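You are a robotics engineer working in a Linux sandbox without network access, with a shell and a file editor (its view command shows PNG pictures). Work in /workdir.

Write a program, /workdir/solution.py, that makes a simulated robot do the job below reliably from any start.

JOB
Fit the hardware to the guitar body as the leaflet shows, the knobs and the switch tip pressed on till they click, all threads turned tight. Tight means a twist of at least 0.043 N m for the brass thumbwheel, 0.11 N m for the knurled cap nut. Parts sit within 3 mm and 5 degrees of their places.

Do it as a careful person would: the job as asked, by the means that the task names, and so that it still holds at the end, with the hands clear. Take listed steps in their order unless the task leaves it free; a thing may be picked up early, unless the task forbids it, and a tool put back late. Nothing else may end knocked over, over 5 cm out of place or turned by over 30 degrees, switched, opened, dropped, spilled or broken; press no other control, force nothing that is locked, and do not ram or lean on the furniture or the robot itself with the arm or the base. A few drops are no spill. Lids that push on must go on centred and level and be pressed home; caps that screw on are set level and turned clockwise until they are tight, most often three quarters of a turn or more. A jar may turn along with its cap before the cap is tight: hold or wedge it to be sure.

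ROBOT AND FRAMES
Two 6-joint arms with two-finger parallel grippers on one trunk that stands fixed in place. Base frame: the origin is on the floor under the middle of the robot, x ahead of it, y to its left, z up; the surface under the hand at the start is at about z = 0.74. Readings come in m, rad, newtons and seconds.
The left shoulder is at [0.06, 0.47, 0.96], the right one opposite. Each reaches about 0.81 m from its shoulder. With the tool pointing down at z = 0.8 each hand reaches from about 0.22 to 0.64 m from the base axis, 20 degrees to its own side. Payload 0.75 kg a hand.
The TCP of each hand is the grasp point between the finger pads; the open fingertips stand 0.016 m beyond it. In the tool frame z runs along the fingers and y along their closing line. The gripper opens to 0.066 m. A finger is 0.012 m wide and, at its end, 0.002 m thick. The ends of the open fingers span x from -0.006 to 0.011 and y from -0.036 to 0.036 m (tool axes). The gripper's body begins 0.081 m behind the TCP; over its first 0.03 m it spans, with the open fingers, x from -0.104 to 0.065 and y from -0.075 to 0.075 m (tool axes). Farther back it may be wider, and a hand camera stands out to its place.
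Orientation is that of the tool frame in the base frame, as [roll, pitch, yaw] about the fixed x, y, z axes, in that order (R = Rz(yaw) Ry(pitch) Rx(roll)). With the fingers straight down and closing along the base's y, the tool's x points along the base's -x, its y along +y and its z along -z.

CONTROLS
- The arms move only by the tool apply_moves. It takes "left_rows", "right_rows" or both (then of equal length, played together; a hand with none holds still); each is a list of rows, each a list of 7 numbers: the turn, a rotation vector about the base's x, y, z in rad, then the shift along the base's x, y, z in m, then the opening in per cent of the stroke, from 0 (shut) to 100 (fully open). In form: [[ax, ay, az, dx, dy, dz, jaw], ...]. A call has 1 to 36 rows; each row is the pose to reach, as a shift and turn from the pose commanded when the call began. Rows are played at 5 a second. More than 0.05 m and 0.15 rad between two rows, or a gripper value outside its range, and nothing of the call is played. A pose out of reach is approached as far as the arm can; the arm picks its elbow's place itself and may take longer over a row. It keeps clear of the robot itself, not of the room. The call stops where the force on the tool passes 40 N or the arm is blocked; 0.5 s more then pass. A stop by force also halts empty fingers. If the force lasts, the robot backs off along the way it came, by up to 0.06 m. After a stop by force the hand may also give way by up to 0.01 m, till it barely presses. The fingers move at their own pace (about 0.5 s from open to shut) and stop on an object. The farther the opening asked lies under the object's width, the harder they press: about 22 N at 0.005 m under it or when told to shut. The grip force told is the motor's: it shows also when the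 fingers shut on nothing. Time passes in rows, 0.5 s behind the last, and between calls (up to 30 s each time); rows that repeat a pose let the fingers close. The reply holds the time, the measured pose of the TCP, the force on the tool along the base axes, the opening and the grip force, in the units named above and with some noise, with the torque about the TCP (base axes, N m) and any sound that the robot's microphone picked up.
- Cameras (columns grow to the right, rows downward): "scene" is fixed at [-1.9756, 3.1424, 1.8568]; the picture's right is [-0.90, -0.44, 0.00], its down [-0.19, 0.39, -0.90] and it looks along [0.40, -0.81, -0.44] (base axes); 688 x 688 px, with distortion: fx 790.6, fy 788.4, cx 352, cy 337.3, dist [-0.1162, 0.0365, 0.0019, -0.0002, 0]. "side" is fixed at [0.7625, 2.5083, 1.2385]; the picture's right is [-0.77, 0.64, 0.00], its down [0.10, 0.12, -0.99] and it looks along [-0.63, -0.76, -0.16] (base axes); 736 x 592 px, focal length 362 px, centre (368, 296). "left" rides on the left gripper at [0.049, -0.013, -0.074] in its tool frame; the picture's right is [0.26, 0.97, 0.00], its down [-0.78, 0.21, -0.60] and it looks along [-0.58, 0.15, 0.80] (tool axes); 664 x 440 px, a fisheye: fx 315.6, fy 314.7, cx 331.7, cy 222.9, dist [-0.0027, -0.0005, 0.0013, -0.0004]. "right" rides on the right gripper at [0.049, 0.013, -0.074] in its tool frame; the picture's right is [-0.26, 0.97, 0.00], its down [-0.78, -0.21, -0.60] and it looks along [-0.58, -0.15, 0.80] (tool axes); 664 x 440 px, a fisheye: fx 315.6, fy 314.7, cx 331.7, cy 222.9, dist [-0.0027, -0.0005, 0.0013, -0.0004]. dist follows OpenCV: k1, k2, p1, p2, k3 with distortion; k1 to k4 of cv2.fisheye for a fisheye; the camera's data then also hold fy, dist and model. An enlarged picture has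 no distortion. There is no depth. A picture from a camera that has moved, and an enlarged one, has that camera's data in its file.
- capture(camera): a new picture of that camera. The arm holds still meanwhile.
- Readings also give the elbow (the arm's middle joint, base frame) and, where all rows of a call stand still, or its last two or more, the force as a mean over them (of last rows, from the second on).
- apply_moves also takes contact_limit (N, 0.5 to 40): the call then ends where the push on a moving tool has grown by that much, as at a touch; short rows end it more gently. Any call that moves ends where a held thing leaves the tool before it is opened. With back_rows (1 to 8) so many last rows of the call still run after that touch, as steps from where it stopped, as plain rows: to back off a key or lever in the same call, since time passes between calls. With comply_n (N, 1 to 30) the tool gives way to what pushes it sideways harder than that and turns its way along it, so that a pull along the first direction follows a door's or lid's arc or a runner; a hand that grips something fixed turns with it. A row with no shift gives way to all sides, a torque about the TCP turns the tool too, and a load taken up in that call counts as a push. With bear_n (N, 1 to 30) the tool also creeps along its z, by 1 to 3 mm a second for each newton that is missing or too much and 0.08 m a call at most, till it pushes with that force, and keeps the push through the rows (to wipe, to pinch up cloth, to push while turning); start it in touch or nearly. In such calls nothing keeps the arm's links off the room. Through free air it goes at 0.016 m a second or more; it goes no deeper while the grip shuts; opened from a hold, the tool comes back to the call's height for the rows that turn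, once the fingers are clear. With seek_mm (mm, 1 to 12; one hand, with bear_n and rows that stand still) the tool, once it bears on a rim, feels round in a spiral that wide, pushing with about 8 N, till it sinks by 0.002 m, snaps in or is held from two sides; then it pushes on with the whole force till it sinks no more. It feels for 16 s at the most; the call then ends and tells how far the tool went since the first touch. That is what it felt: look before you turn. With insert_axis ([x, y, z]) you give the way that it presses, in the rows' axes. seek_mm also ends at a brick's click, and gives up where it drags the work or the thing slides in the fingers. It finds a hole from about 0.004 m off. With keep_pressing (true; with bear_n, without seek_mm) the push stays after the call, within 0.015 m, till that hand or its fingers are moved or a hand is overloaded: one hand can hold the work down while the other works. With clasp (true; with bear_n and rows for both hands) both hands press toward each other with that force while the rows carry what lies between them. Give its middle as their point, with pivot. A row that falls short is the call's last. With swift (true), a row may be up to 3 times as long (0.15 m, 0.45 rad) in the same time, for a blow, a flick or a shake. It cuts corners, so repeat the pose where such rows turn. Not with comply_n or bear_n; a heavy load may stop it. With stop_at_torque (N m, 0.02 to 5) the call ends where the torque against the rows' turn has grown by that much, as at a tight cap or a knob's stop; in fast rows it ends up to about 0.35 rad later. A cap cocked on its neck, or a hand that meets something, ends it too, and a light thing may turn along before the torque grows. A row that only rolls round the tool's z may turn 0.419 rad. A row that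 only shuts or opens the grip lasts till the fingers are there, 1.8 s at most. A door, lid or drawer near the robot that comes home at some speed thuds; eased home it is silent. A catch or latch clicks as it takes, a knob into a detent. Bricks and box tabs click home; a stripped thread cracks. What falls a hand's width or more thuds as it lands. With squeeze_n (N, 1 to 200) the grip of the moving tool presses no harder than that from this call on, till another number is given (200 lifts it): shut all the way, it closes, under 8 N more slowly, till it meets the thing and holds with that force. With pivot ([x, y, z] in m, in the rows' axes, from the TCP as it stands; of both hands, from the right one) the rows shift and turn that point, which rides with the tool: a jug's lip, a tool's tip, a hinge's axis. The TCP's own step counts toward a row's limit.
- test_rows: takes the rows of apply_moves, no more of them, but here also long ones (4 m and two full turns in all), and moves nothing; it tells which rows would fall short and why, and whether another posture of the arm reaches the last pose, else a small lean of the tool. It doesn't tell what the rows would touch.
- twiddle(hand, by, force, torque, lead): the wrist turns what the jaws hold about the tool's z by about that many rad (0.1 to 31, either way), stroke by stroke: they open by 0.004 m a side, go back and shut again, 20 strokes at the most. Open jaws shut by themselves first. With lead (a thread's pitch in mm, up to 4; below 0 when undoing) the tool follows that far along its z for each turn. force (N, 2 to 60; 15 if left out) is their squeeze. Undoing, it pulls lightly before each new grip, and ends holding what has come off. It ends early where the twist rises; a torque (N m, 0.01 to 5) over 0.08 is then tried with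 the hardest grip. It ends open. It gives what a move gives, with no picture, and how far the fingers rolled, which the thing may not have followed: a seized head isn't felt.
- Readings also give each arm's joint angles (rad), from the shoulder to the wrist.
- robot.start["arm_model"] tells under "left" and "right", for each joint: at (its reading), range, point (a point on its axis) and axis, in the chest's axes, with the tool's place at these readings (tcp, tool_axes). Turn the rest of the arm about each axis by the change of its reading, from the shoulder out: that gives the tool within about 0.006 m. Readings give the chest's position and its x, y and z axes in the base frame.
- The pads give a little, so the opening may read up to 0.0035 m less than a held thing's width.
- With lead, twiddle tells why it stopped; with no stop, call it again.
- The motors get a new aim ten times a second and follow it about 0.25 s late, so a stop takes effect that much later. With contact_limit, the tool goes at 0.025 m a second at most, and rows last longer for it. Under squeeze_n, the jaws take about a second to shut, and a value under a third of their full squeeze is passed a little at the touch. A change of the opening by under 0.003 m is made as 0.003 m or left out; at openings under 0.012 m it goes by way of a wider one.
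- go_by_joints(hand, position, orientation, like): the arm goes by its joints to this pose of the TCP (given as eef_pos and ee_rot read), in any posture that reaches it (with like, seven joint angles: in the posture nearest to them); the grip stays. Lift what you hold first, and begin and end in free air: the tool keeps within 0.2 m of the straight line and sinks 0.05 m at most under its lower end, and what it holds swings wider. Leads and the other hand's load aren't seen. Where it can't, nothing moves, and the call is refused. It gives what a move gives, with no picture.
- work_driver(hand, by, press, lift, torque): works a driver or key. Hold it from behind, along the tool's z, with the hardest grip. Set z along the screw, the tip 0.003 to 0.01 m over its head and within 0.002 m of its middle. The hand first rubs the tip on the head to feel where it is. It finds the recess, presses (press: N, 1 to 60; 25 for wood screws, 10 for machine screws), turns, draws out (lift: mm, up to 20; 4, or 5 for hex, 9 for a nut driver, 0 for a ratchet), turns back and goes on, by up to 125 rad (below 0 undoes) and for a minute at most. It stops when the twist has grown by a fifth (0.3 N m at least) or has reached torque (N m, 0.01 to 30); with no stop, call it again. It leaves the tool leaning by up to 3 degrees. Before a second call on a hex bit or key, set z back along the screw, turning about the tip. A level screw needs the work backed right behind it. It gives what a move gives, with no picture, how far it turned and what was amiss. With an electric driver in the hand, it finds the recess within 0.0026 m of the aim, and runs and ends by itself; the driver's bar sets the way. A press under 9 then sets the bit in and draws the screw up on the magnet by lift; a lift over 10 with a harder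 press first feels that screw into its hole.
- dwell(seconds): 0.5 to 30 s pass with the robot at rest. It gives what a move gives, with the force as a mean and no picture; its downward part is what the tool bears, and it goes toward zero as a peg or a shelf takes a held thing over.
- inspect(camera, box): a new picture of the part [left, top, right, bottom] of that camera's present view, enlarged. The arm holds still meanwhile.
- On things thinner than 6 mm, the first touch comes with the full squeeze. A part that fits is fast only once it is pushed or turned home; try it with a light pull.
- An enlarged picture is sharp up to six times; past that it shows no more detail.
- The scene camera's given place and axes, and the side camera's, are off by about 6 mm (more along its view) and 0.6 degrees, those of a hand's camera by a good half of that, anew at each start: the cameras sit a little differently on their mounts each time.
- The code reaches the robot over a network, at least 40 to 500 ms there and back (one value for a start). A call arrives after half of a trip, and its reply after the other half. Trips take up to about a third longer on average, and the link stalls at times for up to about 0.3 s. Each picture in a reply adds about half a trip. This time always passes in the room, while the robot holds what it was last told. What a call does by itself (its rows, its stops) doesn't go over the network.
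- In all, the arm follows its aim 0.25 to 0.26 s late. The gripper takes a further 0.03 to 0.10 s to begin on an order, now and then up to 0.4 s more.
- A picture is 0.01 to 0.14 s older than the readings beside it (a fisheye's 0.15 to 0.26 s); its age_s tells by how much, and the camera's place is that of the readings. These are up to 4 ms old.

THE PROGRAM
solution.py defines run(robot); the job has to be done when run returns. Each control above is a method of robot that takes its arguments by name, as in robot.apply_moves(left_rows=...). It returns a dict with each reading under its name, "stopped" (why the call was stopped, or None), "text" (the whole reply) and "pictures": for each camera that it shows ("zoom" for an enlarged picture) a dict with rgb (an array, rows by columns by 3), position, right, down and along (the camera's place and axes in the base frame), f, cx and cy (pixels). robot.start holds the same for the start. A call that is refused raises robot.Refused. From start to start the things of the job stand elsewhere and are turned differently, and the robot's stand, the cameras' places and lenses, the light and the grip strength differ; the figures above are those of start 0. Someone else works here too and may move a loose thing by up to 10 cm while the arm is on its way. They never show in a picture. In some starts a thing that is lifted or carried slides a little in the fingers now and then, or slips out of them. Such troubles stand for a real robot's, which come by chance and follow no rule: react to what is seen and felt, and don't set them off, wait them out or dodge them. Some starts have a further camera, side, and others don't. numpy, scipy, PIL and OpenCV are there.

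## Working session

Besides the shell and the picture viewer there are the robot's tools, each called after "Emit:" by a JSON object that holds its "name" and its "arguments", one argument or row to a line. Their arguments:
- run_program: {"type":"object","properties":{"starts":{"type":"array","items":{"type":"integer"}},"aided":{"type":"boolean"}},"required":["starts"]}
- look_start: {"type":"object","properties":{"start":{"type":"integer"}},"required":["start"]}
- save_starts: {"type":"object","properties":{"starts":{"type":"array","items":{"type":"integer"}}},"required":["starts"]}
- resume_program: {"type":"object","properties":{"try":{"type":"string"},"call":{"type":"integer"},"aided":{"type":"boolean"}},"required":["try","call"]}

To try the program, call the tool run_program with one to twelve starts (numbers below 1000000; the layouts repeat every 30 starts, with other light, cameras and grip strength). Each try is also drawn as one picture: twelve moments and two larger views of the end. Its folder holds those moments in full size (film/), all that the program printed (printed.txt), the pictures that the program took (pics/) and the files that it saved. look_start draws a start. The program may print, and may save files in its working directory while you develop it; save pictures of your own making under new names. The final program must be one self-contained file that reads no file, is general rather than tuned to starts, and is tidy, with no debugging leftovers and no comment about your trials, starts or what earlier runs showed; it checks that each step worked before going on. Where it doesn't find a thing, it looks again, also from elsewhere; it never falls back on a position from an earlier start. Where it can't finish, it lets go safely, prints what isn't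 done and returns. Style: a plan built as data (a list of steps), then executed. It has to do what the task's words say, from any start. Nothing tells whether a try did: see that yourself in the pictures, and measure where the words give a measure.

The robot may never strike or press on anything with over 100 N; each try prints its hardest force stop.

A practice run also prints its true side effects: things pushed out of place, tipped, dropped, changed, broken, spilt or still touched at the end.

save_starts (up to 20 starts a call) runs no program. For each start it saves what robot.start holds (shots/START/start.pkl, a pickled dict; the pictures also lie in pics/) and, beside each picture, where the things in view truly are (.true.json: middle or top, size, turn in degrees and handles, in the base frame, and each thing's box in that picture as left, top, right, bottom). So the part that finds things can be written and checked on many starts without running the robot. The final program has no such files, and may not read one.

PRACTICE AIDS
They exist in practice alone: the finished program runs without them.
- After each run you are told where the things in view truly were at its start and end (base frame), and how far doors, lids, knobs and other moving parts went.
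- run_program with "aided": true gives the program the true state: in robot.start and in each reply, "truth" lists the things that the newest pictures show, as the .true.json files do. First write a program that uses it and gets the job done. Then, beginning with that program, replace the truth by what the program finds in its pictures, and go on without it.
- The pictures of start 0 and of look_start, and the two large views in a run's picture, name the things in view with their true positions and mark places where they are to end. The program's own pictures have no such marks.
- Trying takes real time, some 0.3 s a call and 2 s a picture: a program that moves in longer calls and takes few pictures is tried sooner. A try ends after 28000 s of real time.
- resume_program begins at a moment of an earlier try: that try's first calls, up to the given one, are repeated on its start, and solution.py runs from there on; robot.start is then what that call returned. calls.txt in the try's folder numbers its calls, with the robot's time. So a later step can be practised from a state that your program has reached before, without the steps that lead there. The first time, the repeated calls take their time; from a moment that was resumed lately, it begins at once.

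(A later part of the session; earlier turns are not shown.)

```bash
cd /workdir && cat src/85_steps.py src/90_plan.py
```

```text
# ---------------------------------------------------------------- the steps

WORK_PLACE = np.array([0.335, -0.045])
HANDLE = PINS["near post"]
SWING_AREA = 0.015


def get_ready(bench, step):
    """Calibrate the cameras and the arms, and chart the table."""
    for arm in bench.arms.values():
        arm.jump(pose((0.27, -0.38 * arm.mirror, 0.98), DOWN))
        arm.grip(STROKE, 2)
        picture = arm.look()
        arm.cloth, picture.blockers = cloth_tone(picture), []
        arm.mount = calibrate_mount(picture, arm.mount, STROKE)[0]
    bench.use("right")
    bench.search_guitar()
    bench.study_guitar()
    bench.use("left")
    bench.study_guitar()
    pictures = bench.survey()
    bench.use("right")
    bench.scene.update(pictures + bench.survey(), complete=True)


def towed_through(guitar):
    """The cells that the guitar sweeps when it is towed by its handle to the work place."""
    swept = np.zeros(GRID_X.shape, bool)
    handle, yaw = carry(guitar, HANDLE.place)[:2], yaw_of(guitar)
    way = (WORK_PLACE - handle) / 12
    for _ in range(13):
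        frame = flat_pose(*handle, 0, yaw) @ pose(-HANDLE.place)
        swept |= footprint(placed(BODY_OUTLINE, frame), 25 * MM)
        lever = handle - frame[:2, 3]
        handle, yaw = handle + way, yaw + (lever[0] * way[1] - lever[1] * way[0]) / SWING_AREA
    return swept


def clear_the_way(bench, step):
    """Move the loose parts out of the guitar's way."""
    bench.kept_clear = towed_through(bench.tracker.guitar)
    for _ in range(10):
        guesses = [part for part in bench.scene.loose if bench.kept_clear[cells_of(part.solid)].any()]
        if not guesses:
            return
        guess = min(guesses, key=lambda part: part.kind.side != bench.arm.side)
        part = bench.examine(guess, None)
        if part is None:
            bench.look_about(guess.middle)
        else:
            bench.restage(part)
    raise Trouble("the way for the guitar body can't be cleared")


def bring_guitar_near(bench, step):
    """Tow the guitar by a bridge post to where a hand can stand upright over each of its threads."""
    for _ in range(4):
        bench.use("right")
        bench.study_guitar(GUITAR_VIEWS[1:2])
        if norm(carry(bench.tracker.guitar, HANDLE.place)[:2] - WORK_PLACE) < 15 * MM:
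            bench.kept_clear[:] = False
            return
        clear_the_way(bench, step)
        arm = bench.use("right")

        def grasp(guitar):
            post = carry(guitar, HANDLE.place + Z * 3.5 * MM)
            way = WORK_PLACE - post[:2]
            azimuth = arm.bearing(post) + wrap(2 * (np.arctan2(way[0], -way[1]) - arm.bearing(post))) / 2
            tools = [leaning(post, lean * DEG, azimuth) @ pose((-4 * MM, 0, -FINGER_TIP)) for lean in (0, 10, 20, 30)]
            return next((tool for tool in tools if arm.reaches(tool, 15 * MM)), tools[-1])

        arm.jaw = 24 * MM
        arm.travel(arm.drawn_in(raised(grasp(bench.tracker.guitar), 35 * MM)))
        guitar = bench.glance_at_guitar()
        if guitar is None:
            continue
        tool = grasp(guitar)
        arm.settle(tool, 1.5 * MM, 1 * MM)
        arm.grip(0)
        goal = pose(np.r_[WORK_PLACE - carry(guitar, HANDLE.place)[:2], 0]) @ tool
        lead = np.zeros(3)
        for _ in range(4):
            miss = arm.move(pose(lead) @ goal, 8 * MM)[:3] - lead
            if norm(miss[:2]) < 6 * MM or arm.width < 2 * MM or arm.reply["stopped"]:
                break
            lead = np.clip(lead + miss * (1, 1, 0.5), -40 * MM, 40 * MM)
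        bench.let_go(20 * MM)
        bench.search_guitar()
    raise Trouble("the guitar body can't be brought within reach")


def fetch(bench, step):
    """Get the step's part into the hand that fits it, held so that it can be put in its place."""
    arm = bench.arms[step.kind.side]

    def fitting_grasp(part):
        propped = part.kind is not WHEEL and len(bench.scene.floors_at(part)) > 1 and part.middle[2] > (
            TABLE_Z + part.kind.middle[2] + 5 * MM) and part.kind.round
        if part.tilt > 10 * DEG or propped:
            return None
        room = Room(bench.scene.heights(part))
        for grasp in islice(room.grasps(arm, part, bench.failed_grasps, lambda grasp: (
                abs(grasp.lean) <= step.lean and grasp.offset < 10 * MM and abs(grasp.askew(part)) < DEG)), 20):
            grasp.pad_x = PAD_X if step.lean else 1 * MM
            held = grasp.held(part, grasp.tool(part))
            if next(room.spins(arm, held, bench.tracker.guitar @ step.seat), None) is not None:
                return grasp
        return None

    for _ in range(8):
        part = bench.find(step.kind, fitting_grasp)
        grasp = fitting_grasp(part)
        if grasp is None:
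            bench.restage(part)
        elif bench.use(arm.side) and bench.pick(part, grasp):
            return
    raise Trouble(f"the {step.kind.name} can't be picked up")


def line_up(bench, step):
    """Hold the part over its place. Returns the tool pose for each depth of the part's foot in it."""
    arm = bench.arm
    room = Room(bench.scene.heights())
    spin = next(room.spins(arm, arm.held, bench.tracker.guitar @ step.seat), None)
    if spin is None:
        raise Trouble(f"the {step.kind.name} sits badly in the fingers")

    def tool_at(guitar, depth):
        entry = raised(step.seat, step.entry - step.seat[2, 3] - depth)
        tool = guitar @ entry @ flat_pose(0, 0, 0, spin) @ inverse(arm.held.frame)
        if step.lean:
            return tool
        foot = carry(tool, arm.held.frame[:3, 3])
        tool = pose(rotation=turn_onto(tool[:3, 2], -guitar[:3, 2]) @ tool[:3, :3])
        return pose(foot - carry(tool, arm.held.frame[:3, 3])) @ tool

    for height in (18 * MM, 70 * MM):
        arm.travel(arm.drawn_in(tool_at(bench.tracker.guitar, -height)))
        bench.look_in_hand()
        guitar = bench.glance_at_guitar()
        if guitar is not None:
            return lambda depth: tool_at(guitar, depth)
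    raise Trouble("the guitar body is not where it was")


def depth_in(arm, tool_at):
    """How far the held part's foot is below the mouth of its place."""
    foot = arm.held.frame[:3, 3]
    return (carry(tool_at(0), foot) - carry(arm.tool, foot))[2]


def rub(arm, tool, radii):
    """Circle round a pose that lies beyond what the held part touches, once for each radius."""
    middle = carry(tool, arm.held.frame[:3, 3])
    angles = np.arange(1, 8 * len(radii) + 1) * np.pi / 4
    twist = 0 if arm.held.kind.round else 0.35 * np.sin(angles * 0.375) / arm.held.kind.half_length
    arm.follow([flat_pose(*(middle + radius * circle(0, 1, [angle])[0]), yaw * radius) @ pose(-middle) @ tool
                for radius, angle, yaw in zip(np.repeat(radii, 8), angles, twist + 0 * angles)], keen=0.001)


def insert(bench, step, depth):
    """Put the held part into the mouth of its place and let it down to a depth."""
    arm = bench.arm
    for _ in range(5):
        tool_at = line_up(bench, step)
        arm.settle(tool_at(-3.5 * MM), 0.5 * MM, 1.5 * MM)
        arm.move(tool_at(PROBE), 2.5 * MM)
        for radii in ((1.0, 1.5), (2.0, 2.5), (3.0, 3.0), ()):
            if depth_in(arm, tool_at) > 0.5 * PROBE:
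                arm.move(tool_at(depth + 1.5 * MM), 3 * MM)
                if depth_in(arm, tool_at) < depth - 2.5 * MM:
                    rub(arm, tool_at(depth + 2.5 * MM), [1 * MM])
                return tool_at
            if radii:
                rub(arm, tool_at(PROBE), np.array(radii) * MM)
        arm.move(tool_at(-10 * MM), 5 * MM)
    raise Trouble(f"the {step.kind.name} won't go into its place")


def look_at_seat(bench, step):
    """The step's part in the guitar's frame if it sits on the axis of its place, else None."""
    arm = bench.arm
    arm.grip(STROKE, 2)
    guitar = bench.glance_at_guitar(Part(step.kind, bench.tracker.guitar @ step.seat))
    if guitar is None:
        guitar = bench.tracker.guitar
    picture = arm.look(Part(step.kind, guitar @ step.seat).surroundings(8 * MM))
    shown = step.kind.top() if step.seat[2, 3] < 0 else step.kind
    doubt = ((0.4 * MM, 0.4 * MM, 2 * MM), np.array([1.5, 1.5, 0.7]) * DEG)
    fit = max((refined(picture, Part(shown, guitar @ raised(step.seat, lift * MM)), doubt, guitar)
               for lift in (0, 2.5, 5, 7.5)), key=lambda fit: fit.merit)
    part = Part(step.kind, inverse(guitar) @ fit.frame, fit.merit)
    off = difference(part.frame, step.seat)
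    return part if part.merit > 0.5 and norm(off[:2]) < 1.8 * MM and part.tilt < 4 * DEG else None


def is_home(part, step):
    return part is not None and abs(part.frame[2, 3] - step.seat[2, 3]) < 1.8 * MM


def sign_off(bench, step, part):
    """Count a part as fitted if it was seen in its place; otherwise it is loose again."""
    if not is_home(part, step):
        guess = part or Part(step.kind, raised(step.seat, step.entry - step.seat[2, 3]))
        bench.scene.loose.append(guess.seen_from(bench.tracker.guitar))
        raise Trouble(f"the {step.kind.name} is not home")
    bench.tracker.fitted.append(part)


def set_in(bench, step):
    """Lower a part onto its pins or into its cavity."""
    fetch(bench, step)
    insert(bench, step, min(step.entry - step.seat[2, 3], step.depth))
    bench.let_go()
    sign_off(bench, step, look_at_seat(bench, step))


def push_till_click(arm, tool):
    """Press down beyond a pose, harder and harder, until a click is heard. Then ease off."""
    for beyond in (8, 15, 21, 26, 31):
        sunk = arm.move(raised(tool, -beyond * MM), 6 * MM)[2] + beyond * MM
        if "snap" in arm.heard or "click" in arm.heard:
            break
        if sunk > 5 * MM or arm.force[2] > 30 or arm.reply["stopped"]:
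            break
    arm.grip(arm.jaw, 2)
    return "snap" in arm.heard or "click" in arm.heard


def press_on(bench, step):
    """Put a part on its shaft and press it until it clicks."""
    fetch(bench, step)
    arm = bench.arm
    arm.heard = ""
    tool_at = insert(bench, step, step.depth)
    clicked = push_till_click(arm, tool_at(step.entry - step.seat[2, 3]))
    bench.let_go()
    part = look_at_seat(bench, step)
    if part and not clicked:
        top = carry(bench.tracker.guitar @ step.seat, Z * step.kind.height)
        tool = leaning(top, 0, arm.bearing(top)) @ pose((-4 * MM, 0, -FINGER_TIP))
        arm.travel(arm.drawn_in(raised(tool, 20 * MM)))
        arm.grip(0)
        arm.settle(raised(tool, 4 * MM + max(0, part.frame[2, 3] - step.seat[2, 3])), 0.6 * MM)
        push_till_click(arm, tool)
        arm.move(arm.drawn_in(raised(tool, HOVER)))
        part = look_at_seat(bench, step)
    sign_off(bench, step, part)


def roll(arm, joints, angle, pace, **options):
    """Turn only the wrist, to an angle, with the other joints aimed at the given readings."""
    angles = np.linspace(arm.joints[5], angle, int(abs(angle - arm.joints[5]) / pace) + 2)[1:]
    arm.play([arm.aim(np.r_[joints[:5], value], 0) for value in angles], **options)


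def start_thread(bench, step):
    """Set the held part on a thread's end and give it a first turn, until a light pull shows it is on."""
    arm = bench.arm
    for _ in range(5):
        tool_at = line_up(bench, step)
        roll(arm, arm.joints, -WRIST_SWING, 0.4)
        foot = carry(tool_at(0), arm.held.frame[:3, 3])
        start = pose(rotation=turn_onto(arm.tool[:3, 2], tool_at(0)[:3, 2]) @ arm.tool[:3, :3])
        start = pose(foot - carry(start, arm.held.frame[:3, 3])) @ start
        arm.settle(raised(start, 3.5 * MM), 0.5 * MM, 1.5 * MM)
        arm.move(raised(start, -PROBE), 2.5 * MM)
        rub(arm, raised(start, -PROBE), np.array([1.0, 1.5]) * MM)
        centred = pose((*foot[:2], start[2, 3] - PROBE), start)
        roll(arm, arm.joints_for(centred, arm.joints), WRIST_SWING, 0.25)
        height = arm.tool[2, 3]
        arm.move(raised(arm.tool, 5.5 * MM), 3 * MM)
        if arm.tool[2, 3] - height < 2.3 * MM:
            return
        arm.move(raised(arm.tool, 10 * MM))
    raise Trouble(f"the {step.kind.name} won't take on its thread")


def turn_tight(bench, step):
    """Turn a part on its thread, stroke by stroke, until it twice resists with the step's torque."""
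    arm = bench.arm
    opening = 2 * step.kind.half_width + 11 * MM
    axis = carry(bench.tracker.guitar, np.r_[step.seat[:2, 3], step.fingertips + FINGER_TIP])
    arm.travel(raised(leaning(axis, 0, arm.bearing(axis)), HOVER))
    guitar = bench.glance_at_guitar()
    if guitar is not None:
        axis = carry(guitar, np.r_[step.seat[:2, 3], step.fingertips + FINGER_TIP])
    arm.jaw = opening
    arm.move(leaning(axis, 0, arm.bearing(axis)), 10 * MM)
    stops = 0
    for _ in range(12):
        start = 0.0 if stops else -WRIST_SWING
        roll(arm, arm.joints_for(leaning(axis, 0, arm.bearing(axis))), start, 0.4)
        tool = pose(axis, turn_onto(arm.tool[:3, 2], -Z) @ arm.tool[:3, :3])
        arm.settle(tool, 1.2 * MM, 1 * MM, tries=4)
        joints = arm.joints_for(tool, arm.joints)
        arm.jaw = 0
        arm.play([arm.aim(joints, 0)] * 3)
        gripped = arm.width > opening - 16 * MM
        if gripped:
            roll(arm, joints, WRIST_SWING, 0.05 if stops else 0.2, stop_at_torque=step.torque)
        stops = stops + 1 if "torque" in (arm.reply["stopped"] or "") else 0
        tight = stops > 1 and arm.joints[5] - start < 0.6
        arm.grip(opening, 2)
        if tight or not gripped:
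            break
    arm.move(raised(arm.tool, HOVER), 10 * MM)
    return tight


def screw_on(bench, step):
    """Put a part on its thread and turn it tight."""
    fetch(bench, step)
    if step.depth > PROBE:
        insert(bench, step, step.depth)
    else:
        start_thread(bench, step)
    bench.let_go()
    for _ in range(3):
        tight = turn_tight(bench, step)
        part = look_at_seat(bench, step)
        if part is None or tight and is_home(part, step):
            break
    sign_off(bench, step, part if tight else None)


# ---------------------------------------------------------------- the plan

PROBE = 5.5 * MM
WRIST_SWING = 2.8
TRIES = 4


@dataclass
class Step:
    """One step. Heights are those over the guitar's top face."""
    title: str
    action: Callable
    kind: Kind = None
    seat: np.ndarray = None     # the fitted part's pose in the guitar's frame
    entry: float = 0.0          # the height at which its foot meets the pin or cavity
    depth: float = 0.0          # how far it goes in from there without force
    lean: float = 30 * DEG      # the most that the hand may lean with it
    fingertips: float = 0.0     # the fingertips' height while they turn it
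    torque: float = 0.0         # the twist to turn it to


def on_pins(title, action, kind, names, height, depth, **more):
    middle = np.mean([PINS[name].place for name in names], 0)
    return Step(title, action, kind, pose(middle + Z * height * MM), PINS[names[0]].height, depth * MM, **more)


def in_cavity(kind, name):
    return Step(f"{kind.name} into the {name}", set_in, kind, pose(CAVITIES[name] - Z * CAVITY_DEPTH), 0, 11 * MM)


POSTS, STUDS = ("near post", "far post"), ("near stud", "far stud")
PLAN = [
    Step("look over the table", get_ready),
    Step("bring the guitar body within reach", bring_guitar_near),
    *(on_pins(f"thumbwheel onto the {post}", screw_on, WHEEL, [post], 1.3, 13,
              fingertips=3 * MM, torque=0.07) for post in POSTS),
    on_pins("bridge onto the posts", set_in, BRIDGE, POSTS, 8.7, 10),
    on_pins("tailpiece onto the studs", set_in, TAILPIECE, STUDS, 4.8, 19),
    *(on_pins(f"cap nut onto the {stud}", screw_on, NUT, [stud], 16.5, 1.5, lean=0.0,
              fingertips=21.5 * MM, torque=0.14) for stud in STUDS),
    in_cavity(CREAM_PICKUP, "neck cavity"),
    in_cavity(BLACK_PICKUP, "bridge cavity"),
    *(on_pins(f"knob onto the {shaft}", press_on, KNOB, [shaft], 3.4, 9)
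      for shaft in ("first shaft", "second shaft")),
    on_pins("switch tip onto the lever", press_on, TIP, ["lever"], 13.6, 5),
]


def recover(bench):
    """After a mishap: put down what is held, and find the guitar and the loose parts anew."""
    arm = bench.arm
    if arm is None:
        return
    if arm.held:
        arm.rise()
        bench.put_down()
    else:
        bench.let_go()
    arm.grip(STROKE, 2)
    bench.study_guitar(GUITAR_VIEWS[:2])


def carry_out(bench, step):
    """Do a step, trying again after mishaps. Returns whether it is done."""
    for attempt in range(TRIES):
        try:
            if attempt:
                recover(bench)
            step.action(bench, step)
            return True
        except (Trouble, bench.robot.Refused) as trouble:
            print(f"{step.title}: {trouble}")
    return False


def stand_down(bench):
    """Let go of what is held, on the table if that can be done, and take the hands away."""
    for way_out in (bench.put_down, bench.let_go):
        if bench.arm and bench.arm.held:
            with suppress(Trouble, bench.robot.Refused):
                way_out()
    for arm in bench.arms.values():
        with suppress(Trouble, bench.robot.Refused):
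            bench.park(arm)


def run(robot):
    bench = Bench(robot)
    left = list(PLAN)
    while left and carry_out(bench, left[0]):
        print("done:", left.pop(0).title)
    stand_down(bench)
    for step in left:
        print("NOT done:", step.title)
```

```bash
cd /workdir && cat src/30_guitar.py src/35_parts.py src/36_colour.py src/37_recognise.py
```

```text
# ---------------------------------------------------------------- the guitar body
# Its frame lies on the top face in the middle of the bridge pickup's cavity, y toward the neck.

BODY_HEIGHT = 42 * MM
BODY_OUTLINE = np.array([
    (0, -190), (-40, -186), (-75, -176), (-105, -160), (-130, -134), (-144, -104), (-148, -75),
    (-145, -45), (-135, -15), (-120, 12), (-105, 40), (-100, 62), (-103, 85), (-111, 115),
    (-118, 145), (-116, 168), (-105, 183), (-88, 188), (-75, 175), (-66, 161), (-48, 159),
    (-29, 173), (28, 176), (45, 170), (62, 178), (72, 203), (85, 218), (103, 217), (118, 203),
    (126, 170), (122, 135), (110, 105), (99, 65), (101, 35), (118, 3), (135, -27), (146, -55),
    (147, -80), (140, -115), (125, -142), (100, -163), (60, -181), (30, -188)]) * MM
CAVITY_HALF = np.array([43.45, 17.95]) * MM
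CAVITY_DEPTH = 14 * MM
CAVITIES = {"bridge cavity": np.array([0, 0, 0]) * MM, "neck cavity": np.array([0, 84, 0]) * MM}
POCKET_HALF, POCKET_START = 28 * MM, 114 * MM


@dataclass
class Pin:
    """An upright pin on the body: a base (flange or nut) with a shaft that ends in a small flat."""
    place: np.ndarray
    base_radius: float
    base_height: float
    radius: float
    height: float
    flat: float
    kind: str


def _pin(x, y, kind, *sizes):
    return Pin(np.array([x, y, 0]) * MM, *(np.array(sizes) * MM), kind)


PINS = {
    "near post": _pin(-37, -48, "screw", 4.92, 1.24, 2.5, 19.05, 1.47),
    "far post": _pin(37, -48, "screw", 4.92, 1.24, 2.5, 19.05, 1.47),
    "near stud": _pin(-41, -94, "screw", 6.94, 4.73, 3.0, 24.05, 2.06),
    "far stud": _pin(41, -94, "screw", 6.94, 4.73, 3.0, 24.05, 2.06),
    "first shaft": _pin(-108, -52, "pot", 6.42, 2.78, 3.0, 14.0, 2.2),
    "second shaft": _pin(-96, -116, "pot", 6.42, 2.78, 3.0, 14.0, 2.2),
    "lever": _pin(-88, 10, "switch", 10.87, 0.82, 2.0, 23.1, 1.16),
}


def pin_solids(pin):
    """Convex pieces of a pin that can hide what lies behind them."""
    pieces = [(pin.radius, pin.base_height, pin.height)]
    if pin.kind == "switch":
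        pieces += [(7 * MM, pin.base_height, 6 * MM), (5 * MM, pin.base_height, 14 * MM)]
    return [np.vstack([circle(pin.place + Z * z, radius, around(12)) for z in (low, high)])
            for radius, low, high in pieces]


def pin_edges(pin, eye):
    """The edges of a pin's base, and those of its shaft, seen from a place."""
    base, top = pin.place + Z * pin.base_height, pin.place + Z * pin.height
    away = np.arctan2(*(pin.place - eye)[1::-1])
    if pin.kind == "pot":
        corners = circle(base, pin.base_radius, around(6))
        foot = sum((line_edges(a, b, unit((a + b) / 2 - base), 2, BRIGHT, 0.3)
                    for a, b in zip(corners, np.roll(corners, -1, 0))), NO_EDGES)
        return foot, ring_edges(top, pin.flat, around(12), GOLD)
    foot = ring_edges(base, pin.base_radius, around(20 if pin.kind == "switch" else 12), BRIGHT)
    shaft = ring_edges(top, pin.flat, away + np.array([-0.5, 0, 0.5]), BRIGHT)
    if pin.kind == "screw":
        for side in circle((0, 0, 0), 1, away + np.array([-1, 1]) * np.pi / 2):
            rim = pin.place + pin.radius * side
            shaft += line_edges(rim + Z * pin.height * 0.55, rim + Z * pin.height * 0.85, side, 3,
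                                BRIGHT, 0)
    return foot, shaft


def cavity_edges(place):
    out = NO_EDGES
    for axis, count in ((0, 8), (1, 12)):
        normal, along = np.eye(3)[axis], np.eye(3)[1 - axis] * CAVITY_HALF[1 - axis]
        for side in (1, -1):
            middle = place + side * normal * CAVITY_HALF[axis]
            out += line_edges(middle - along, middle + along, side * normal, count, DARK)
    return out


def guitar_edges(frame, fitted):
    """The visible edges of the body, with the parts fitted to it, at a pose in the camera frame."""
    eye = inverse(frame)[:3, 3]
    low, high = sum((cavity_edges(place) for place in CAVITIES.values()), NO_EDGES), NO_EDGES
    for pin in PINS.values():
        foot, shaft = pin_edges(pin, eye)
        low, high = low + foot, high + shaft
    pocket = np.array([POCKET_HALF, POCKET_START, 0])
    low += line_edges(pocket * (-1, 1, 1), pocket, -Y, 8, ANY)
    for side in (1, -1):
        low += line_edges(pocket * (side, 1, 1), pocket * (side, 1, 1) + Y * 40 * MM, X * side, 4, ANY)

    def clear(edges, solids, margin):
        seen = carry(frame, edges.points)
        hidden = np.zeros(len(seen), bool)
        for solid in solids:
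            hidden |= behind(seen, carry(frame, solid), margin)
        return edges.only(~hidden)

    low = clear(low, [solid for pin in PINS.values() for solid in pin_solids(pin)], 0.004)
    out = clear(low + high, [part.envelope for part in fitted], 0.012)
    for part in fitted:
        if part.kind.rings is POLES:
            top = part.kind.top().outline(frame @ part.frame).only(slice(None, None, 2))
            if "black" in part.kind.colours:
                top += part.kind.marks(frame @ part.frame).only(slice(None, None, 3))
            out += clear(top.seen_from(part.frame),
                         [other.envelope for other in fitted if other.kind.rings is not POLES], 0.012)
    return out


# ---------------------------------------------------------------- the loose parts
# A part's frame lies in the middle of its foot, with z up and x along its length.

def lathe(*profile):
    """Points on a turned part, from pairs of radius and height in mm."""
    return np.vstack([circle(Z * z, radius, around(32)) for radius, z in profile]) * MM


def slab(half_length, half_width, corner, height, chamfer):
    """Points on a block with round corners, from its sizes in mm."""
    quarter = np.linspace(-1, 1, 7) * np.pi / 4
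    return np.vstack([circle((x * (half_length - corner), y * (half_width - corner), z),
                             corner - inset, np.arctan2(y, x) + quarter)
                      for inset, z in ((0, 0), (0, height - chamfer), (chamfer, height))
                      for x in (1, -1) for y in (1, -1)]) * MM


@dataclass(eq=False)
class Kind:
    """A kind of part. Its rings are circles on its top or foot: x, height and radius in mm.

    The fingertips stay at grip_height over its foot. A crest stands up between a bar's holes."""
    name: str
    side: str
    colours: list
    solid: np.ndarray
    rings: list
    grip_height: float
    crest: float = 0.0

    def __post_init__(self):
        self.half_length, self.half_width, self.height = self.solid.max(0)
        self.round = self.half_length < 1.1 * self.half_width
        self.middle = Z * self.height / 2

    def outline(self, frame):
        """Its outline at a pose in the camera frame. Chrome flanks mirror the table and hardly show."""
        from_above = unit(inverse(frame)[:3, 3])[2] > 0.4
        solid = self.solid[self.solid[:, 2] > 0] if self.crest and from_above else self.solid
        return silhouette_edges(solid, frame, 60, ANY)

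    def marks(self, frame):
        """Those of its rings that face the camera."""
        out, eye = NO_EDGES, inverse(frame)[:3, 3]
        for x, height, radius in self.rings:
            centre = np.array([x, 0, height]) * MM
            if unit(eye - centre)[2] * (1 if height else -1) > 0.25:
                out += ring_edges(centre, radius * MM, around(12 if radius < 5 else 20), ANY)
        return out

    def edges(self, frame):
        return self.outline(frame) + self.marks(frame)

    def top(self):
        """Only its top, for when the rest is sunk in."""
        return replace(self, solid=self.solid[self.solid[:, 2] > 0])

    def attitudes(self, yaw):
        """The ways in which it can come to rest, upright ones first."""
        if self.round:
            return ([np.eye(3)] + [turn(X * np.pi)] * (self is not WHEEL)
                    + [turn(Z * angle) @ turn(Y * np.pi / 2) for angle in around(12)])
        return [turn(Z * (yaw + twist * DEG)) @ turn(X * roll * DEG)
                for roll in (0, 90, -90, 180)[:3 if self.crest else 4] for twist in (0, -6, 6)]

    def resting(self, place, rotation, floor):
        """Its pose with its middle over a place and its lowest point on a floor."""
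        frame = pose(np.r_[place[:2], 0] - rotation @ self.middle, rotation)
        return raised(frame, floor - carry(frame, self.solid)[:, 2].min())


PICKUP_SOLID = slab(43.1, 17.5, 5, 25, 1)
POLES = [(10.3 * i, 25.6, 2.4) for i in np.arange(6) - 2.5]

WHEEL = Kind("thumbwheel", "right", ["gold"], lathe((9.1, 0), (9.55, 0.5), (9.55, 6.9), (9.1, 7.4)),
             [(0, z, radius) for z in (0, 7.4) for radius in (3.58, 9.1)], 1 * MM)
NUT = Kind("cap nut", "right", ["chrome"], lathe((9, 0), (8.8, 9.7), (8, 11.2), (3.7, 12.8)),
           [(0, 0, 3.3)], 2 * MM)
KNOB = Kind("knob", "right", ["black"], lathe((11.36, 0), (11.4, 13.6), (10.2, 15.3), (5.8, 16.4)),
            [(0, 0, 3.3)], 3.5 * MM)
TIP = Kind("switch tip", "right", ["cream"], lathe((5.5, 0), (5.6, 12.6), (4.8, 15), (2.7, 16.6)),
           [(0, 0, 2.3)], 3 * MM)
BRIDGE = Kind("bridge", "left", ["chrome", "cream", "gold"], slab(44, 6.9, 6.89, 9, 0.7),
              [(x, z, 2.8) for x in (-37, 37) for z in (0, 9)], 1.5 * MM, 5 * MM)
TAILPIECE = Kind("tailpiece", "left", ["chrome", "cream", "gold"], slab(51, 8.75, 8.74, 11.7, 0.8),
                 [(x, z, 3.3) for x in (-41, 41) for z in (0, 11.7)], 2 * MM, 3.3 * MM)
CREAM_PICKUP = Kind("cream pickup", "left", ["cream"], PICKUP_SOLID, POLES, 14.5 * MM)
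BLACK_PICKUP = Kind("black pickup", "left", ["black"], PICKUP_SOLID, POLES, 14.5 * MM)
LOOKALIKES = [[CREAM_PICKUP], [BLACK_PICKUP], [TAILPIECE, BRIDGE], [KNOB], [WHEEL], [NUT, TIP]]


@dataclass(eq=False)
class Part:
    """A part at a pose, and how well the pictures bear that out."""
    kind: Kind
    frame: np.ndarray
    merit: float = 1.0

    @property
    def middle(self):
        return carry(self.frame, self.kind.middle)

    @property
    def solid(self):
        return carry(self.frame, self.kind.solid)

    @property
    def envelope(self):
        """A convex solid that takes in its crest, too."""
        crest = self.kind.solid[self.kind.solid[:, 2] > 0] * (0.68, 0.8, 1) + Z * self.kind.crest
        return carry(self.frame, np.vstack([self.kind.solid, crest]))

    @property
    def tilt(self):
        return angle_between(self.frame[:3, 2], Z)

    @property
    def lying(self):
        return bool(abs(self.frame[2, 2]) < 0.6)

    @property
    def heading(self):
        """The azimuth of the line across which it is gripped; any will do for a standing round part."""
        if self.kind.round:
            return float(np.arctan2(self.frame[1, 2], self.frame[0, 2])) if self.lying else 0.0
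        return yaw_of(self.frame)

    @property
    def width(self):
        return self.kind.height + self.kind.crest / 2 if self.lying and not self.kind.round else (
            2 * self.kind.half_width)

    def seen_from(self, frame):
        return Part(self.kind, frame @ self.frame, self.merit)

    def surroundings(self, margin):
        """Points that frame the part for an enlarged picture."""
        return np.vstack([self.solid[::4] + margin * way for way in (X, -X, Y, -Y)])


# ---------------------------------------------------------------- colours
# A tone is the logarithm of green, of red over green and of blue over green, less the cloth's.

COLOURS = {"cloth": (0, 0, 0), "cream": (0.65, 0.28, -0.01), "chrome": (0.6, 0.245, 0.11),
           "black": (-0.58, 0.25, 0.125), "gold": (0.3, 0.46, -0.63), "board": (0.3, 0.44, -0.21),
           "body": (0.03, 0.66, -0.15), "flank": (-0.45, 0.81, -0.6)}
TONE_SCALE = np.array([0.3, 0.06, 0.06], np.float32)


def tones(rgb):
    red, green, blue = np.moveaxis(np.log(rgb + 4), -1, 0)
    return np.stack([green, red - green, blue - green], -1)


def cloth_tone(picture):
    """The tone of the cloth, which is the greenest thing on the table."""
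    x, y = np.meshgrid(np.arange(0.22, 0.75, 0.01), np.arange(-0.55, 0.55, 0.01))
    seen, pixels = picture.sight(np.c_[x.ravel(), y.ravel(), np.full(x.size, TABLE_Z)])
    samples = tones(picture.colours(pixels[seen][None], cv2.GaussianBlur(picture.image, (0, 0), 1.5))[0])
    return np.median(samples[samples[:, 1] < np.percentile(samples[:, 1], 15) + 0.12], 0)


def colour_shares(rgb, cloth):
    """For each of the COLOURS, how much every pixel looks like it."""
    scaled = (tones(rgb) - cloth) / TONE_SCALE
    likeness = np.array([1 / (1 + ((scaled - np.float32(tone) / TONE_SCALE) ** 2).sum(-1))
                         for tone in COLOURS.values()], np.float32)
    likeness *= likeness * likeness
    return dict(zip(COLOURS, likeness / likeness.sum(0)))


# ---------------------------------------------------------------- parts in close pictures

def colour_match(picture, part):
    """How much of what is in view of a part has its colours."""
    solid = part.solid[::3]
    seen, pixels = picture.sight(np.vstack([part.middle + share * (solid - part.middle)
                                            for share in (0.3, 0.55, 0.8)]))
    if not seen.any():
        return 0.0
    shares = colour_shares(picture.colours(pixels[seen][None])[0], picture.cloth)
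    return float(sum(shares[colour] for colour in part.kind.colours).mean())


def refined(picture, part, spread, axes=np.eye(4), reaches=(6, 4, 3, 2, 1.5, 1)):
    """A part fitted to a picture. spread holds the doubts of its place and its turn in the given axes."""
    to_camera = inverse(picture.camera)
    start = to_camera @ part.frame
    fit = fit_edges(picture, part.kind.edges, start, start, spread_of(*spread, to_camera @ axes),
                    reaches, faint=2.0)
    fixed = spread_of(0.01 * MM, 0.01 * DEG)
    outline, marks = (fit_edges(picture, edges_at, fit.frame, fit.frame, fixed, [1], faint)
                      for edges_at, faint in ((part.kind.outline, 2.0), (part.kind.marks, 3.5)))
    part = Part(part.kind, picture.camera @ fit.frame)
    part.merit = outline.share * min(1, outline.matched / 15)
    if marks.matched + marks.missed:
        part.merit += (0.6 if part.kind.round else 1.0) * (marks.share - 0.5)
    part.merit *= min(1, 0.2 + 2.5 * colour_match(picture, part))
    return part


def slid(picture, part, edges_at, reach):
    """A part moved, level and within reach, to where its edges fit a picture best."""
    seen = inverse(picture.camera) @ part.frame
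    middle = carry(seen, part.kind.middle)
    swing, merit = best_shift(picture, edges_at(seen).seen_from(seen), reach / norm(middle), 6.0)
    eye, ray = picture.camera[:3, 3], picture.camera[:3, :3] @ swing @ middle
    shift = eye + ray * (part.middle[2] - eye[2]) / ray[2] - part.middle
    return Part(part.kind, pose(shift) @ part.frame, merit)


def settled(picture, part, uneven=0.0):
    """A part fitted to a picture as resting on a floor, which may be uneven by some height."""
    rolls = part.kind.round and part.lying
    tilt = 15 * DEG if uneven else 3 * DEG if rolls else 0.7 * DEG
    part = refined(picture, part, ((4 * MM, 4 * MM, (0.7 if part.kind.round else 1.3) * MM + uneven / 2),
                                   (tilt, tilt, 12 * DEG if rolls else 4 * DEG)))
    part.merit -= 0.12 * bool(uneven)
    return part


def likelihood(part):
    return part.merit + 0.06 * (part.tilt < 5 * DEG)


def readings(picture, guess, floors, reach):
    """What may lie near a guess in a close picture, on one of the floors: the likeliest parts."""
    found = []
    for kind in [NUT, TIP] if guess.kind in (NUT, TIP) else [guess.kind]:
        trials = [Part(kind, kind.resting(guess.middle, rotation, floors[0]))
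                  for rotation in kind.attitudes(yaw_of(guess.frame))]
        trials = ([slid(picture, trials[0], kind.outline, reach)]
                  + sorted((slid(picture, trial, kind.edges, reach) for trial in trials),
                           key=lambda trial: -trial.merit - 1.0 * (trial.tilt < DEG))[:5])
        for trial in trials:
            ray = trial.middle - picture.camera[:3, 3]
            for floor in floors:
                found.append(settled(picture, Part(kind, pose(ray * (floor - floors[0]) / ray[2]) @ trial.frame)))
            if len(floors) > 1:
                found.append(settled(picture, trial, np.ptp(floors)))
    return sorted(found, key=likelihood)[::-1]


def agreed(pictures, parts):
    """The one of several parts that fits all the pictures best."""
    def checked(part):
        fits = [refined(picture, part, (1 * MM, 3 * DEG), reaches=(4, 3, 2, 1)) for picture in pictures]
        middle = np.mean([fit.middle for fit in fits], 0)
        step = np.mean([difference(fit.frame, part.frame) for fit in fits], 0)
        scatter = max(norm(fit.middle - middle) for fit in fits)
        return Part(part.kind, nudged(part.frame, step), np.mean([fit.merit for fit in fits]) - 30 * scatter)

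    return max(map(checked, parts), key=likelihood)


def in_hand(picture, part, tool):
    """A held part fitted to a picture, allowing for its having slid or swung in the fingers."""
    steady = refined(picture, part, ((1 * MM, 0.4 * MM, 1.3 * MM), np.array([0.7, 3, 0.7]) * DEG), tool)
    if steady.merit > (0.8 if part.kind.round else 1.1):
        return steady
    pinch = carry(tool, (PAD_X, 0, FINGER_TIP - 4 * MM))
    swung = [part.seen_from(pose(pinch) @ pose(rotation=turn(tool[:3, 1] * swing * DEG)) @ pose(-pinch))
             for swing in (0, 7, -7, 15, -15)]
    trials = [slid(picture, Part(trial.kind, raised(trial.frame, -drop * MM)), trial.kind.edges, 1.5 * MM)
              for trial in swung for drop in (-3, 0, 3, 6)]
    moved = [refined(picture, trial, ((1.5 * MM, 0.4 * MM, 2.5 * MM), np.array([1, 6, 1]) * DEG), tool)
             for trial in sorted(trials, key=lambda trial: -trial.merit)[:3]]
    return max([steady] + moved, key=lambda fit: fit.merit + 0.1 * (fit is steady))
```

```bash
cd /workdir && cat src/40_kin.py src/50_arm.py src/60_world.py
```

```text
# ---------------------------------------------------------------- arm kinematics

MOVING_JOINTS = [0, 1, 3, 4, 5, 6]


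class Chain:
    """The six joints of an arm, from the model that the robot gives at the start."""

    def __init__(self, model, chest):
        def column(name):
            return np.array(model[name], float)[MOVING_JOINTS]
        self.at, self.limits, self.axes = column("at"), column("range"), unit(column("axis"))
        self.points = carry(chest, column("point"))
        self.axes = self.axes @ chest[:3, :3].T
        self.tool = chest @ pose(model["tcp"], Rotation.from_matrix(np.transpose(model["tool_axes"])).as_matrix())
        self.shoulder = self.points[1]

    def links(self, joints):
        """The tool's pose, and every joint's axis and a point on it."""
        frame, axes, points = np.eye(4), np.zeros((6, 3)), np.zeros((6, 3))
        for i in range(6):
            axes[i], points[i] = frame[:3, :3] @ self.axes[i], carry(frame, self.points[i])
            rotation = turn(self.axes[i] * (joints[i] - self.at[i]))
            frame = frame @ pose(self.points[i] - rotation @ self.points[i], rotation)
        return frame @ self.tool, axes, points

    def forward(self, joints):
        return self.links(joints)[0]

    def jacobian(self, joints):
        tool, axes, points = self.links(joints)
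        return np.c_[np.cross(axes, tool[:3, 3] - points), axes].T

    def solve(self, target, joints):
        """Joint angles for a pose, from rough ones and heedless of limits, and how far they miss it."""
        joints = np.array(joints, float)
        for _ in range(50):
            miss = difference(target, self.forward(joints))
            if abs(miss).max() < 1e-6:
                break
            slope = self.jacobian(joints)
            step = np.linalg.solve(slope.T @ slope + 1e-6 * np.eye(6), slope.T @ miss)
            joints += step * min(1, 0.3 / abs(step).max())
            joints[:3] = np.clip(joints[:3], *self.limits[:3].T)
        return joints, float(abs(miss).max())

    def allows(self, joints, margin=0.0):
        return bool(np.all((joints > self.limits[:, 0] + margin) & (joints < self.limits[:, 1] - margin)))


# ---------------------------------------------------------------- moving an arm

STROKE = 66 * MM
UPPER_ARM, FOREARM, WRIST_LENGTH = 0.306, 0.3, 0.2
LOWEST_ELBOW = 0.053
JOINT_MARGIN = np.array([0.1, 0.015, 0.1, 0.1, 0.1, 0.1])
TRAVEL_WRIST_Z = 1.09
FRICTION_LAG = np.array([4.8, 12.8, 7.0, 2.2, 1.6, 5.2]) * 1e-3
READY_JOINTS = np.array([0.0, 0.3, 1.4, 0.0, 1.4, 0.0])


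def rows_between(start, end):
    """Poses from one command to the next in steps that a row may take."""
    step = difference(end, start)
    only_rolls = norm(step[:3]) < 0.2 * MM and angle_between(start[:3, 2], end[:3, 2]) < 0.002
    count = int(max(norm(step[:3]) / 0.048, norm(step[3:]) / (0.41 if only_rolls else 0.145))) + 1
    return [nudged(start, step * (i + 1) / count) for i in range(count)]


class Arm:
    """One arm. Its poses are true ones, as far as the learnt joint errors tell them."""

    def __init__(self, robot, side):
        self.robot, self.side = robot, side
        self.mirror = 1 if side == "right" else -1
        start = robot.start
        self.chain = Chain(start["arm_model"][side],
                           pose(start["chest position"], np.transpose(start["chest axes"])))
        self.errors = np.array([0, 5, -17, 0, 0, 0, 0, 0, 0]) * 1e-3
        self.bias = np.zeros(6)
        self.jaw = STROKE
        self.command, self.held, self.cloth = None, None, None
        self.heard = ""
        self.note(start)
        data = start["pictures"][side]
        self.lens = Lens(data)
        axes = Rotation.from_matrix(np.transpose([data["right"], data["down"], data["along"]]))
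        self.mount = inverse(self.reading) @ pose(data["position"], axes.as_matrix())

    def note(self, reply):
        """Take in the readings of a reply."""
        def read(name):
            return np.array(reply[f"{self.side}_{name}"], float)
        self.reply = reply
        self.reading = pose(read("eef_pos"), Rotation.from_euler("xyz", read("ee_rot")).as_matrix())
        self.joints = self.chain.solve(self.reading, read("joint angles")[MOVING_JOINTS])[0]
        self.width, self.force = float(read("gripper_width")), read("ft_force")
        self.heard += "".join(line for line in reply["text"].splitlines() if "heard" in line)
        return reply

    def tool_with(self, errors):
        return pose(errors[6:]) @ self.chain.forward(self.joints + errors[:6])

    @property
    def tool(self):
        return self.tool_with(self.errors)

    @property
    def camera(self):
        return self.tool @ self.mount

    @property
    def shoulder(self):
        return self.chain.shoulder + self.errors[6:]

    def bearing(self, place):
        """The azimuth of a place from the shoulder."""
        return float(np.arctan2(*(place[:2] - self.shoulder[:2])[::-1]))

    def spare_reach(self, target):
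        """How much farther out the wrist could go than a pose needs it to."""
        wrist = carry(target, -WRIST_LENGTH * Z) - self.shoulder
        elbow = max(LOWEST_ELBOW, wrist[2] * UPPER_ARM / (UPPER_ARM + FOREARM))
        spans = np.array([UPPER_ARM, FOREARM]) ** 2 - np.array([elbow, wrist[2] - elbow]) ** 2
        return np.sqrt(np.maximum(spans, 0)).sum() - norm(wrist[:2])

    def reaches(self, target, spare=0.0):
        """Whether the arm gets down to a pose with some reach and travel of each joint to spare."""
        high = self.joints_for(self.above(target)) if self.spare_reach(target) > spare else None
        low = None if high is None else self.joints_for(target, high)
        return low is not None and self.chain.allows(np.array([high, low]), JOINT_MARGIN)

    def drawn_in(self, target):
        """A pose moved level toward the shoulder as far as it lies out of reach."""
        wrist = carry(target, -WRIST_LENGTH * Z) - self.shoulder
        return pose(unit(wrist * (1, 1, 0)) * min(0, self.spare_reach(target) - 3 * MM)) @ target

    def above(self, target):
        """The pose over a target from which the hand can swing about without touching anything."""
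        lift = TRAVEL_WRIST_Z - carry(target, -WRIST_LENGTH * Z)[2]
        return self.drawn_in(raised(target, max(0, lift)))

    def joints_for(self, target, near=None):
        """The joint readings at which the tool is at the target, or None if it is out of reach.

        Of the wrist's two postures it takes the one nearer to the given readings."""
        if self.spare_reach(target) < -2 * MM:
            return None
        rough = self.seed(target) if near is None else near + self.errors[:6]
        joints, miss = self.chain.solve(pose(-self.errors[6:]) @ target, rough)
        if abs(wrap(joints[3] - rough[3])) > np.pi / 2:
            joints[3:] = joints[3] + np.pi, -joints[4], joints[5] + np.pi
        middle = np.zeros(6) if near is None else rough
        return middle + wrap(joints - middle) - self.errors[:6] if miss < 1e-4 else None

    def seed(self, target):
        """Rough joint angles for a pose, with the elbow up and the wrist not flipped."""
        wrist = carry(target, -WRIST_LENGTH * Z) - self.chain.shoulder
        joints = READY_JOINTS.copy()
        joints[0] = np.arctan2(wrist[1], wrist[0])
        joints[5] = np.clip(wrap(joints[0] - np.arctan2(-target[0, 1], target[1, 1])), -3, 3)
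        return joints

    def sag(self, joints):
        """How far gravity bends each joint away from its command."""
        tool, axes, points = self.chain.links(joints)
        elbow, wrist, hand = ((np.cross(place - points, -Z) * axes).sum(1)
                              for place in (points[2], points[4], carry(tool, -0.09 * Z)))
        return np.array([0, 6 + 59 * elbow[1] - 33 * wrist[1] + 36 * hand[1],
                         43 * wrist[2] - 4 * hand[2] - 0.8, 95 * hand[3], 64 * hand[4], 0]) * 1e-3

    def aim(self, joints, direction):
        """The command that brings the joints to these readings when they come in a direction."""
        return self.chain.forward(joints - self.sag(joints) - self.bias + FRICTION_LAG * direction)

    def jump(self, target):
        """Go to a pose by the joints. This also makes the commanded pose known again."""
        joints = self.joints_for(target)
        if joints is None:
            raise Trouble(f"the {self.side} hand can't reach a pose")
        joints = np.clip(joints, *(self.chain.limits + (0.02, -0.02)).T)
        self.bias[:] = 0
        command = self.aim(joints, np.clip((joints - self.joints) / 0.004, -1, 1))
        try:
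            self.note(self.robot.go_by_joints(
                hand=self.side, position=command[:3, 3].tolist(),
                orientation=Rotation.from_matrix(command[:3, :3]).as_euler("xyz").tolist(),
                like=np.insert(joints, 2, 0.0).tolist()))
            self.command = None if self.reply["stopped"] else command
            self.check_hold()
        except self.robot.Refused:
            count = int(abs(joints - self.joints).max() / 0.1) + 1
            self.play([self.aim(between, 0) for between in np.linspace(self.joints, joints, count + 1)[1:]])
        if self.reply["stopped"]:
            raise Trouble(f"the {self.side} hand was stopped on its way")

    def play(self, commands, **options):
        """Play commanded poses as rows, in as many calls as that takes."""
        if self.command is None:
            self.command = self.aim(self.joints, 0)
        commands = [row for pair in zip([self.command] + commands, commands) for row in rows_between(*pair)]
        for first in range(0, len(commands), 36):
            part = commands[first:first + 36]
            steps = [difference(command, self.command) for command in part]
            rows = [[*map(float, step[3:]), *map(float, step[:3]), 100 * self.jaw / STROKE]
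                    for step in steps]
            self.note(self.robot.apply_moves(**{f"{self.side}_rows": rows}, **options))
            self.command = None if self.reply["stopped"] else part[-1]
            self.check_hold()
            if self.reply["stopped"]:
                break
        return self.reply

    def check_hold(self):
        if self.held and self.width < 2 * self.held.kind.half_width - 6 * MM:
            name, self.held = self.held.kind.name, None
            raise Trouble(f"the {name} slipped out of the fingers")

    def follow(self, targets, hold=1, keen=None, roughly=False, **options):
        """Pass through poses, a row each, making up for sag and friction.

        Friction is made up for in full where a joint turns by keen or more in a row. Going roughly,
        the wrist's joints turn evenly through its stretched pose, where they would else whirl round."""
        joints = [self.joints]
        for target in targets:
            joints.append(self.joints_for(target, joints[-1]))
            if joints[-1] is None:
                raise Trouble(f"the {self.side} hand can't follow a way")
        joints = np.array(joints)
        if roughly and (abs(joints[:, 4]).min() < 0.15 or np.ptp(joints[:, 3]) > 0.6):
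            end = self.joints_for(targets[-1], self.joints)
            joints[:, 3:] = np.linspace(self.joints[3:], (joints[-1] if end is None else end)[3:], len(joints))
        if not self.chain.allows(joints[1:], -0.03):
            raise Trouble(f"a joint of the {self.side} arm is at its end")
        directions = np.clip(np.diff(joints, axis=0) / (keen or 0.002 / len(targets)), -1, 1)
        commands = [self.aim(*pair) for pair in zip(joints[1:], directions)]
        self.play(commands + commands[-1:] * hold, **options)

    def move(self, target, step=25 * MM, hold=1, **options):
        """Go straight to a pose. Returns what is still missing."""
        start = self.tool
        way = difference(target, start)
        count = int(max(norm(way[:3]) / step, norm(way[3:]) / (4 * step))) + 1
        self.follow([nudged(start, way * (i + 1) / count) for i in range(count)], hold, **options)
        return difference(target, self.tool)

    def travel(self, target):
        """Go to a pose in free air: straight if it is near, else over the top of everything."""
        way = difference(target, self.tool)
        if norm(way[:2]) > 0.03 or norm(way[3:]) > 0.3:
            self.rise()
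            self.jump(self.above(target))
        if norm(difference(target, self.tool)[:3]) > 8 * MM:
            self.move(target, roughly=True)
        else:
            self.rest()

    def rise(self):
        if self.above(self.tool)[2, 3] > self.tool[2, 3] + 12 * MM:
            self.move(self.above(self.tool), 35 * MM, hold=0, roughly=True)

    def settle(self, target, sideways=1 * MM, height=1.5 * MM, step=12 * MM, tries=6):
        """Move to a pose in free air and repeat that until the readings agree with it."""
        for _ in range(tries):
            miss = self.move(target, step)
            self.bias += 0.3 * np.clip(self.joints - self.joints_for(target, self.joints), -0.01, 0.01)
            if norm(miss[:2]) < sideways and abs(miss[2]) < height:
                break
        return miss

    def grip(self, width, rows=4, **options):
        """Set the opening while the arm rests in the middle of its friction."""
        self.jaw = width
        return self.play([self.aim(self.joints, 0)] * rows, **options)

    def rest(self, seconds=0.5):
        return self.note(self.robot.dwell(seconds=seconds))

    def look(self, points=None):
        """A picture from the hand's camera, enlarged to the given points if there are any."""
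        if points is None:
            data = self.robot.capture(camera=self.side)["pictures"][self.side]
        else:
            pixels = self.lens.pixels(carry(inverse(self.camera), points))
            half = np.clip(np.ptp(pixels, axis=0).max() / 2 + 6, 50, 219)
            middle = np.clip((pixels.min(0) + pixels.max(0)) / 2, half, self.lens.size - half)
            box = [int(v) for v in np.r_[middle - half, middle + half]]
            data = self.robot.inspect(camera=self.side, box=box)["pictures"]["zoom"]
        return self.picture(data)

    def picture(self, data):
        fingers = [carry(inverse(self.mount), solid) for solid in finger_solids(self.width)]
        return Picture(data, self.camera, fingers, self.cloth)


# ---------------------------------------------------------------- where the guitar and the hands are

JOINT_DOUBT = np.array([13, 5, 8, 40, 18, 45, 3, 3, 2]) * 1e-3
TOOL_DOUBT = spread_of(0.8 * MM, 0.3 * DEG)


def guitar_stamps(stride):
    """For each yaw, a coarse pattern that is positive on the body's wood and negative beside it."""
    count = int(0.27 / CELL / stride) * stride
    corner = np.full(2, -count * CELL)
    stamp = painted(np.zeros((2 * count + 1,) * 2, np.float32), BODY_OUTLINE, 1, corner)
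    stamp = 2 * stamp - grown(stamp, 30 * MM)
    for place in CAVITIES.values():
        painted(stamp, place[:2] + CAVITY_HALF * CORNERS, -4, corner)
    stamp = cv2.blur(stamp, (stride, stride))
    return [(yaw, cv2.warpAffine(stamp, cv2.getRotationMatrix2D((count, count), yaw / DEG, 1),
                                 stamp.shape)[::stride, ::stride]) for yaw in around(72)]


def guitar_guesses(picture, stride=4):
    """Rough places of the guitar, each with its pose in the camera frame, the likeliest first.

    They allow for the camera being tilted from where it is thought to be."""
    shares = colour_shares(cv2.GaussianBlur(picture.image, (0, 0), 1.5), picture.cloth)
    wood = 2 * shares["body"] + shares["flank"] - 1
    x, y = GRID_X[::stride, ::stride], GRID_Y[::stride, ::stride]
    cells = np.c_[x.ravel(), y.ravel(), np.full(x.size, TABLE_Z + BODY_HEIGHT)]
    stamps, guesses = guitar_stamps(stride), []
    for tilt in product(np.array([-4, 0, 4]) * DEG, np.array([-5, -2.5, 0, 2.5, 5]) * DEG):
        camera = nudged(picture.camera, np.r_[0, 0, 0, tilt, 0])
        seen, pixels = picture.sight(carry(picture.camera @ inverse(camera), cells))
        layer = picture.colours(pixels.reshape(*x.shape, 2), wood) * seen.reshape(x.shape)
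        for yaw, stamp in stamps:
            merits = cv2.filter2D(layer, -1, stamp, borderType=cv2.BORDER_CONSTANT)
            place = np.r_[cells[merits.argmax(), :2], yaw]
            guesses.append((merits.max(), place, inverse(camera) @ Tracker.frame_at(place)))
    return [guess[1:] for guess in sorted(guesses, key=lambda guess: -guess[0])]


class Tracker:
    """A Kalman filter for the guitar's place and both arms' joint errors, fed by pictures."""

    def __init__(self, arms):
        self.arms = arms
        self.place = np.zeros(3)
        self.spread = np.diag(np.r_[np.ones(3), JOINT_DOUBT, JOINT_DOUBT] ** 2)
        self.fitted = []

    @staticmethod
    def frame_at(place):
        return flat_pose(place[0], place[1], TABLE_Z + BODY_HEIGHT, place[2])

    @property
    def guitar(self):
        return self.frame_at(self.place)

    def loosen(self, shift, angle):
        """Allow for the guitar having moved by about this much."""
        self.spread[:3, :3] += np.diag([shift, shift, angle]) ** 2

    def restart(self, place):
        """Forget where the guitar was, for a rough new place."""
        self.place = np.array(place, float)
        self.spread[:3], self.spread[:, :3] = 0, 0
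        self.loosen(20 * MM, 5 * DEG)

    def forecast(self, arm):
        """The guitar's expected pose in an arm's camera, its slope in the state and its spread."""
        first = 3 + 9 * self.arms.index(arm)

        def seen(step):
            tool = nudged(arm.tool_with(arm.errors + step[3:12]), step[12:])
            return inverse(tool @ arm.mount) @ self.frame_at(self.place + step[:3])

        expected = seen(np.zeros(18))
        slopes = np.array([difference(seen(1e-5 * e), expected) for e in np.eye(18)]).T / 1e-5
        slope = np.zeros((6, 21))
        slope[:, :3], slope[:, first:first + 9] = slopes[:, :3], slopes[:, 3:12]
        spread = slope @ self.spread @ slope.T + slopes[:, 12:] @ TOOL_DOUBT @ slopes[:, 12:].T
        return expected, slope, spread

    def edges(self, frame):
        return guitar_edges(frame, self.fitted)

    def observe(self, arm, picture, guess=None):
        """Find the guitar in a picture. Returns its pose as this arm sees it now, or None."""
        expected, slope, spread = self.forecast(arm)
        span = 2.5 * np.sqrt(np.trace(spread[:2, :2]) / 2) / norm(expected[:3, 3])
        if guess is None:
            fit = lock_on(picture, self.edges, expected, expected, spread,
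                          np.clip(span, 1.5 * DEG, 7.5 * DEG))
        else:
            fit = lock_on(picture, self.edges, guess, expected, spread, 3 * DEG)
        if fit.share < 0.62 or fit.matched < (15 if span < 2 * DEG else 30):
            return None
        gain = self.spread @ slope.T @ np.linalg.inv(spread)
        step = gain @ difference(fit.frame, expected)
        left = np.linalg.inv(np.linalg.inv(spread) + fit.information)
        self.spread -= gain @ (spread - left) @ gain.T
        self.place += step[:3]
        for i, other in enumerate(self.arms):
            other.errors += step[3 + 9 * i:12 + 9 * i]
        return arm.camera @ fit.frame
```

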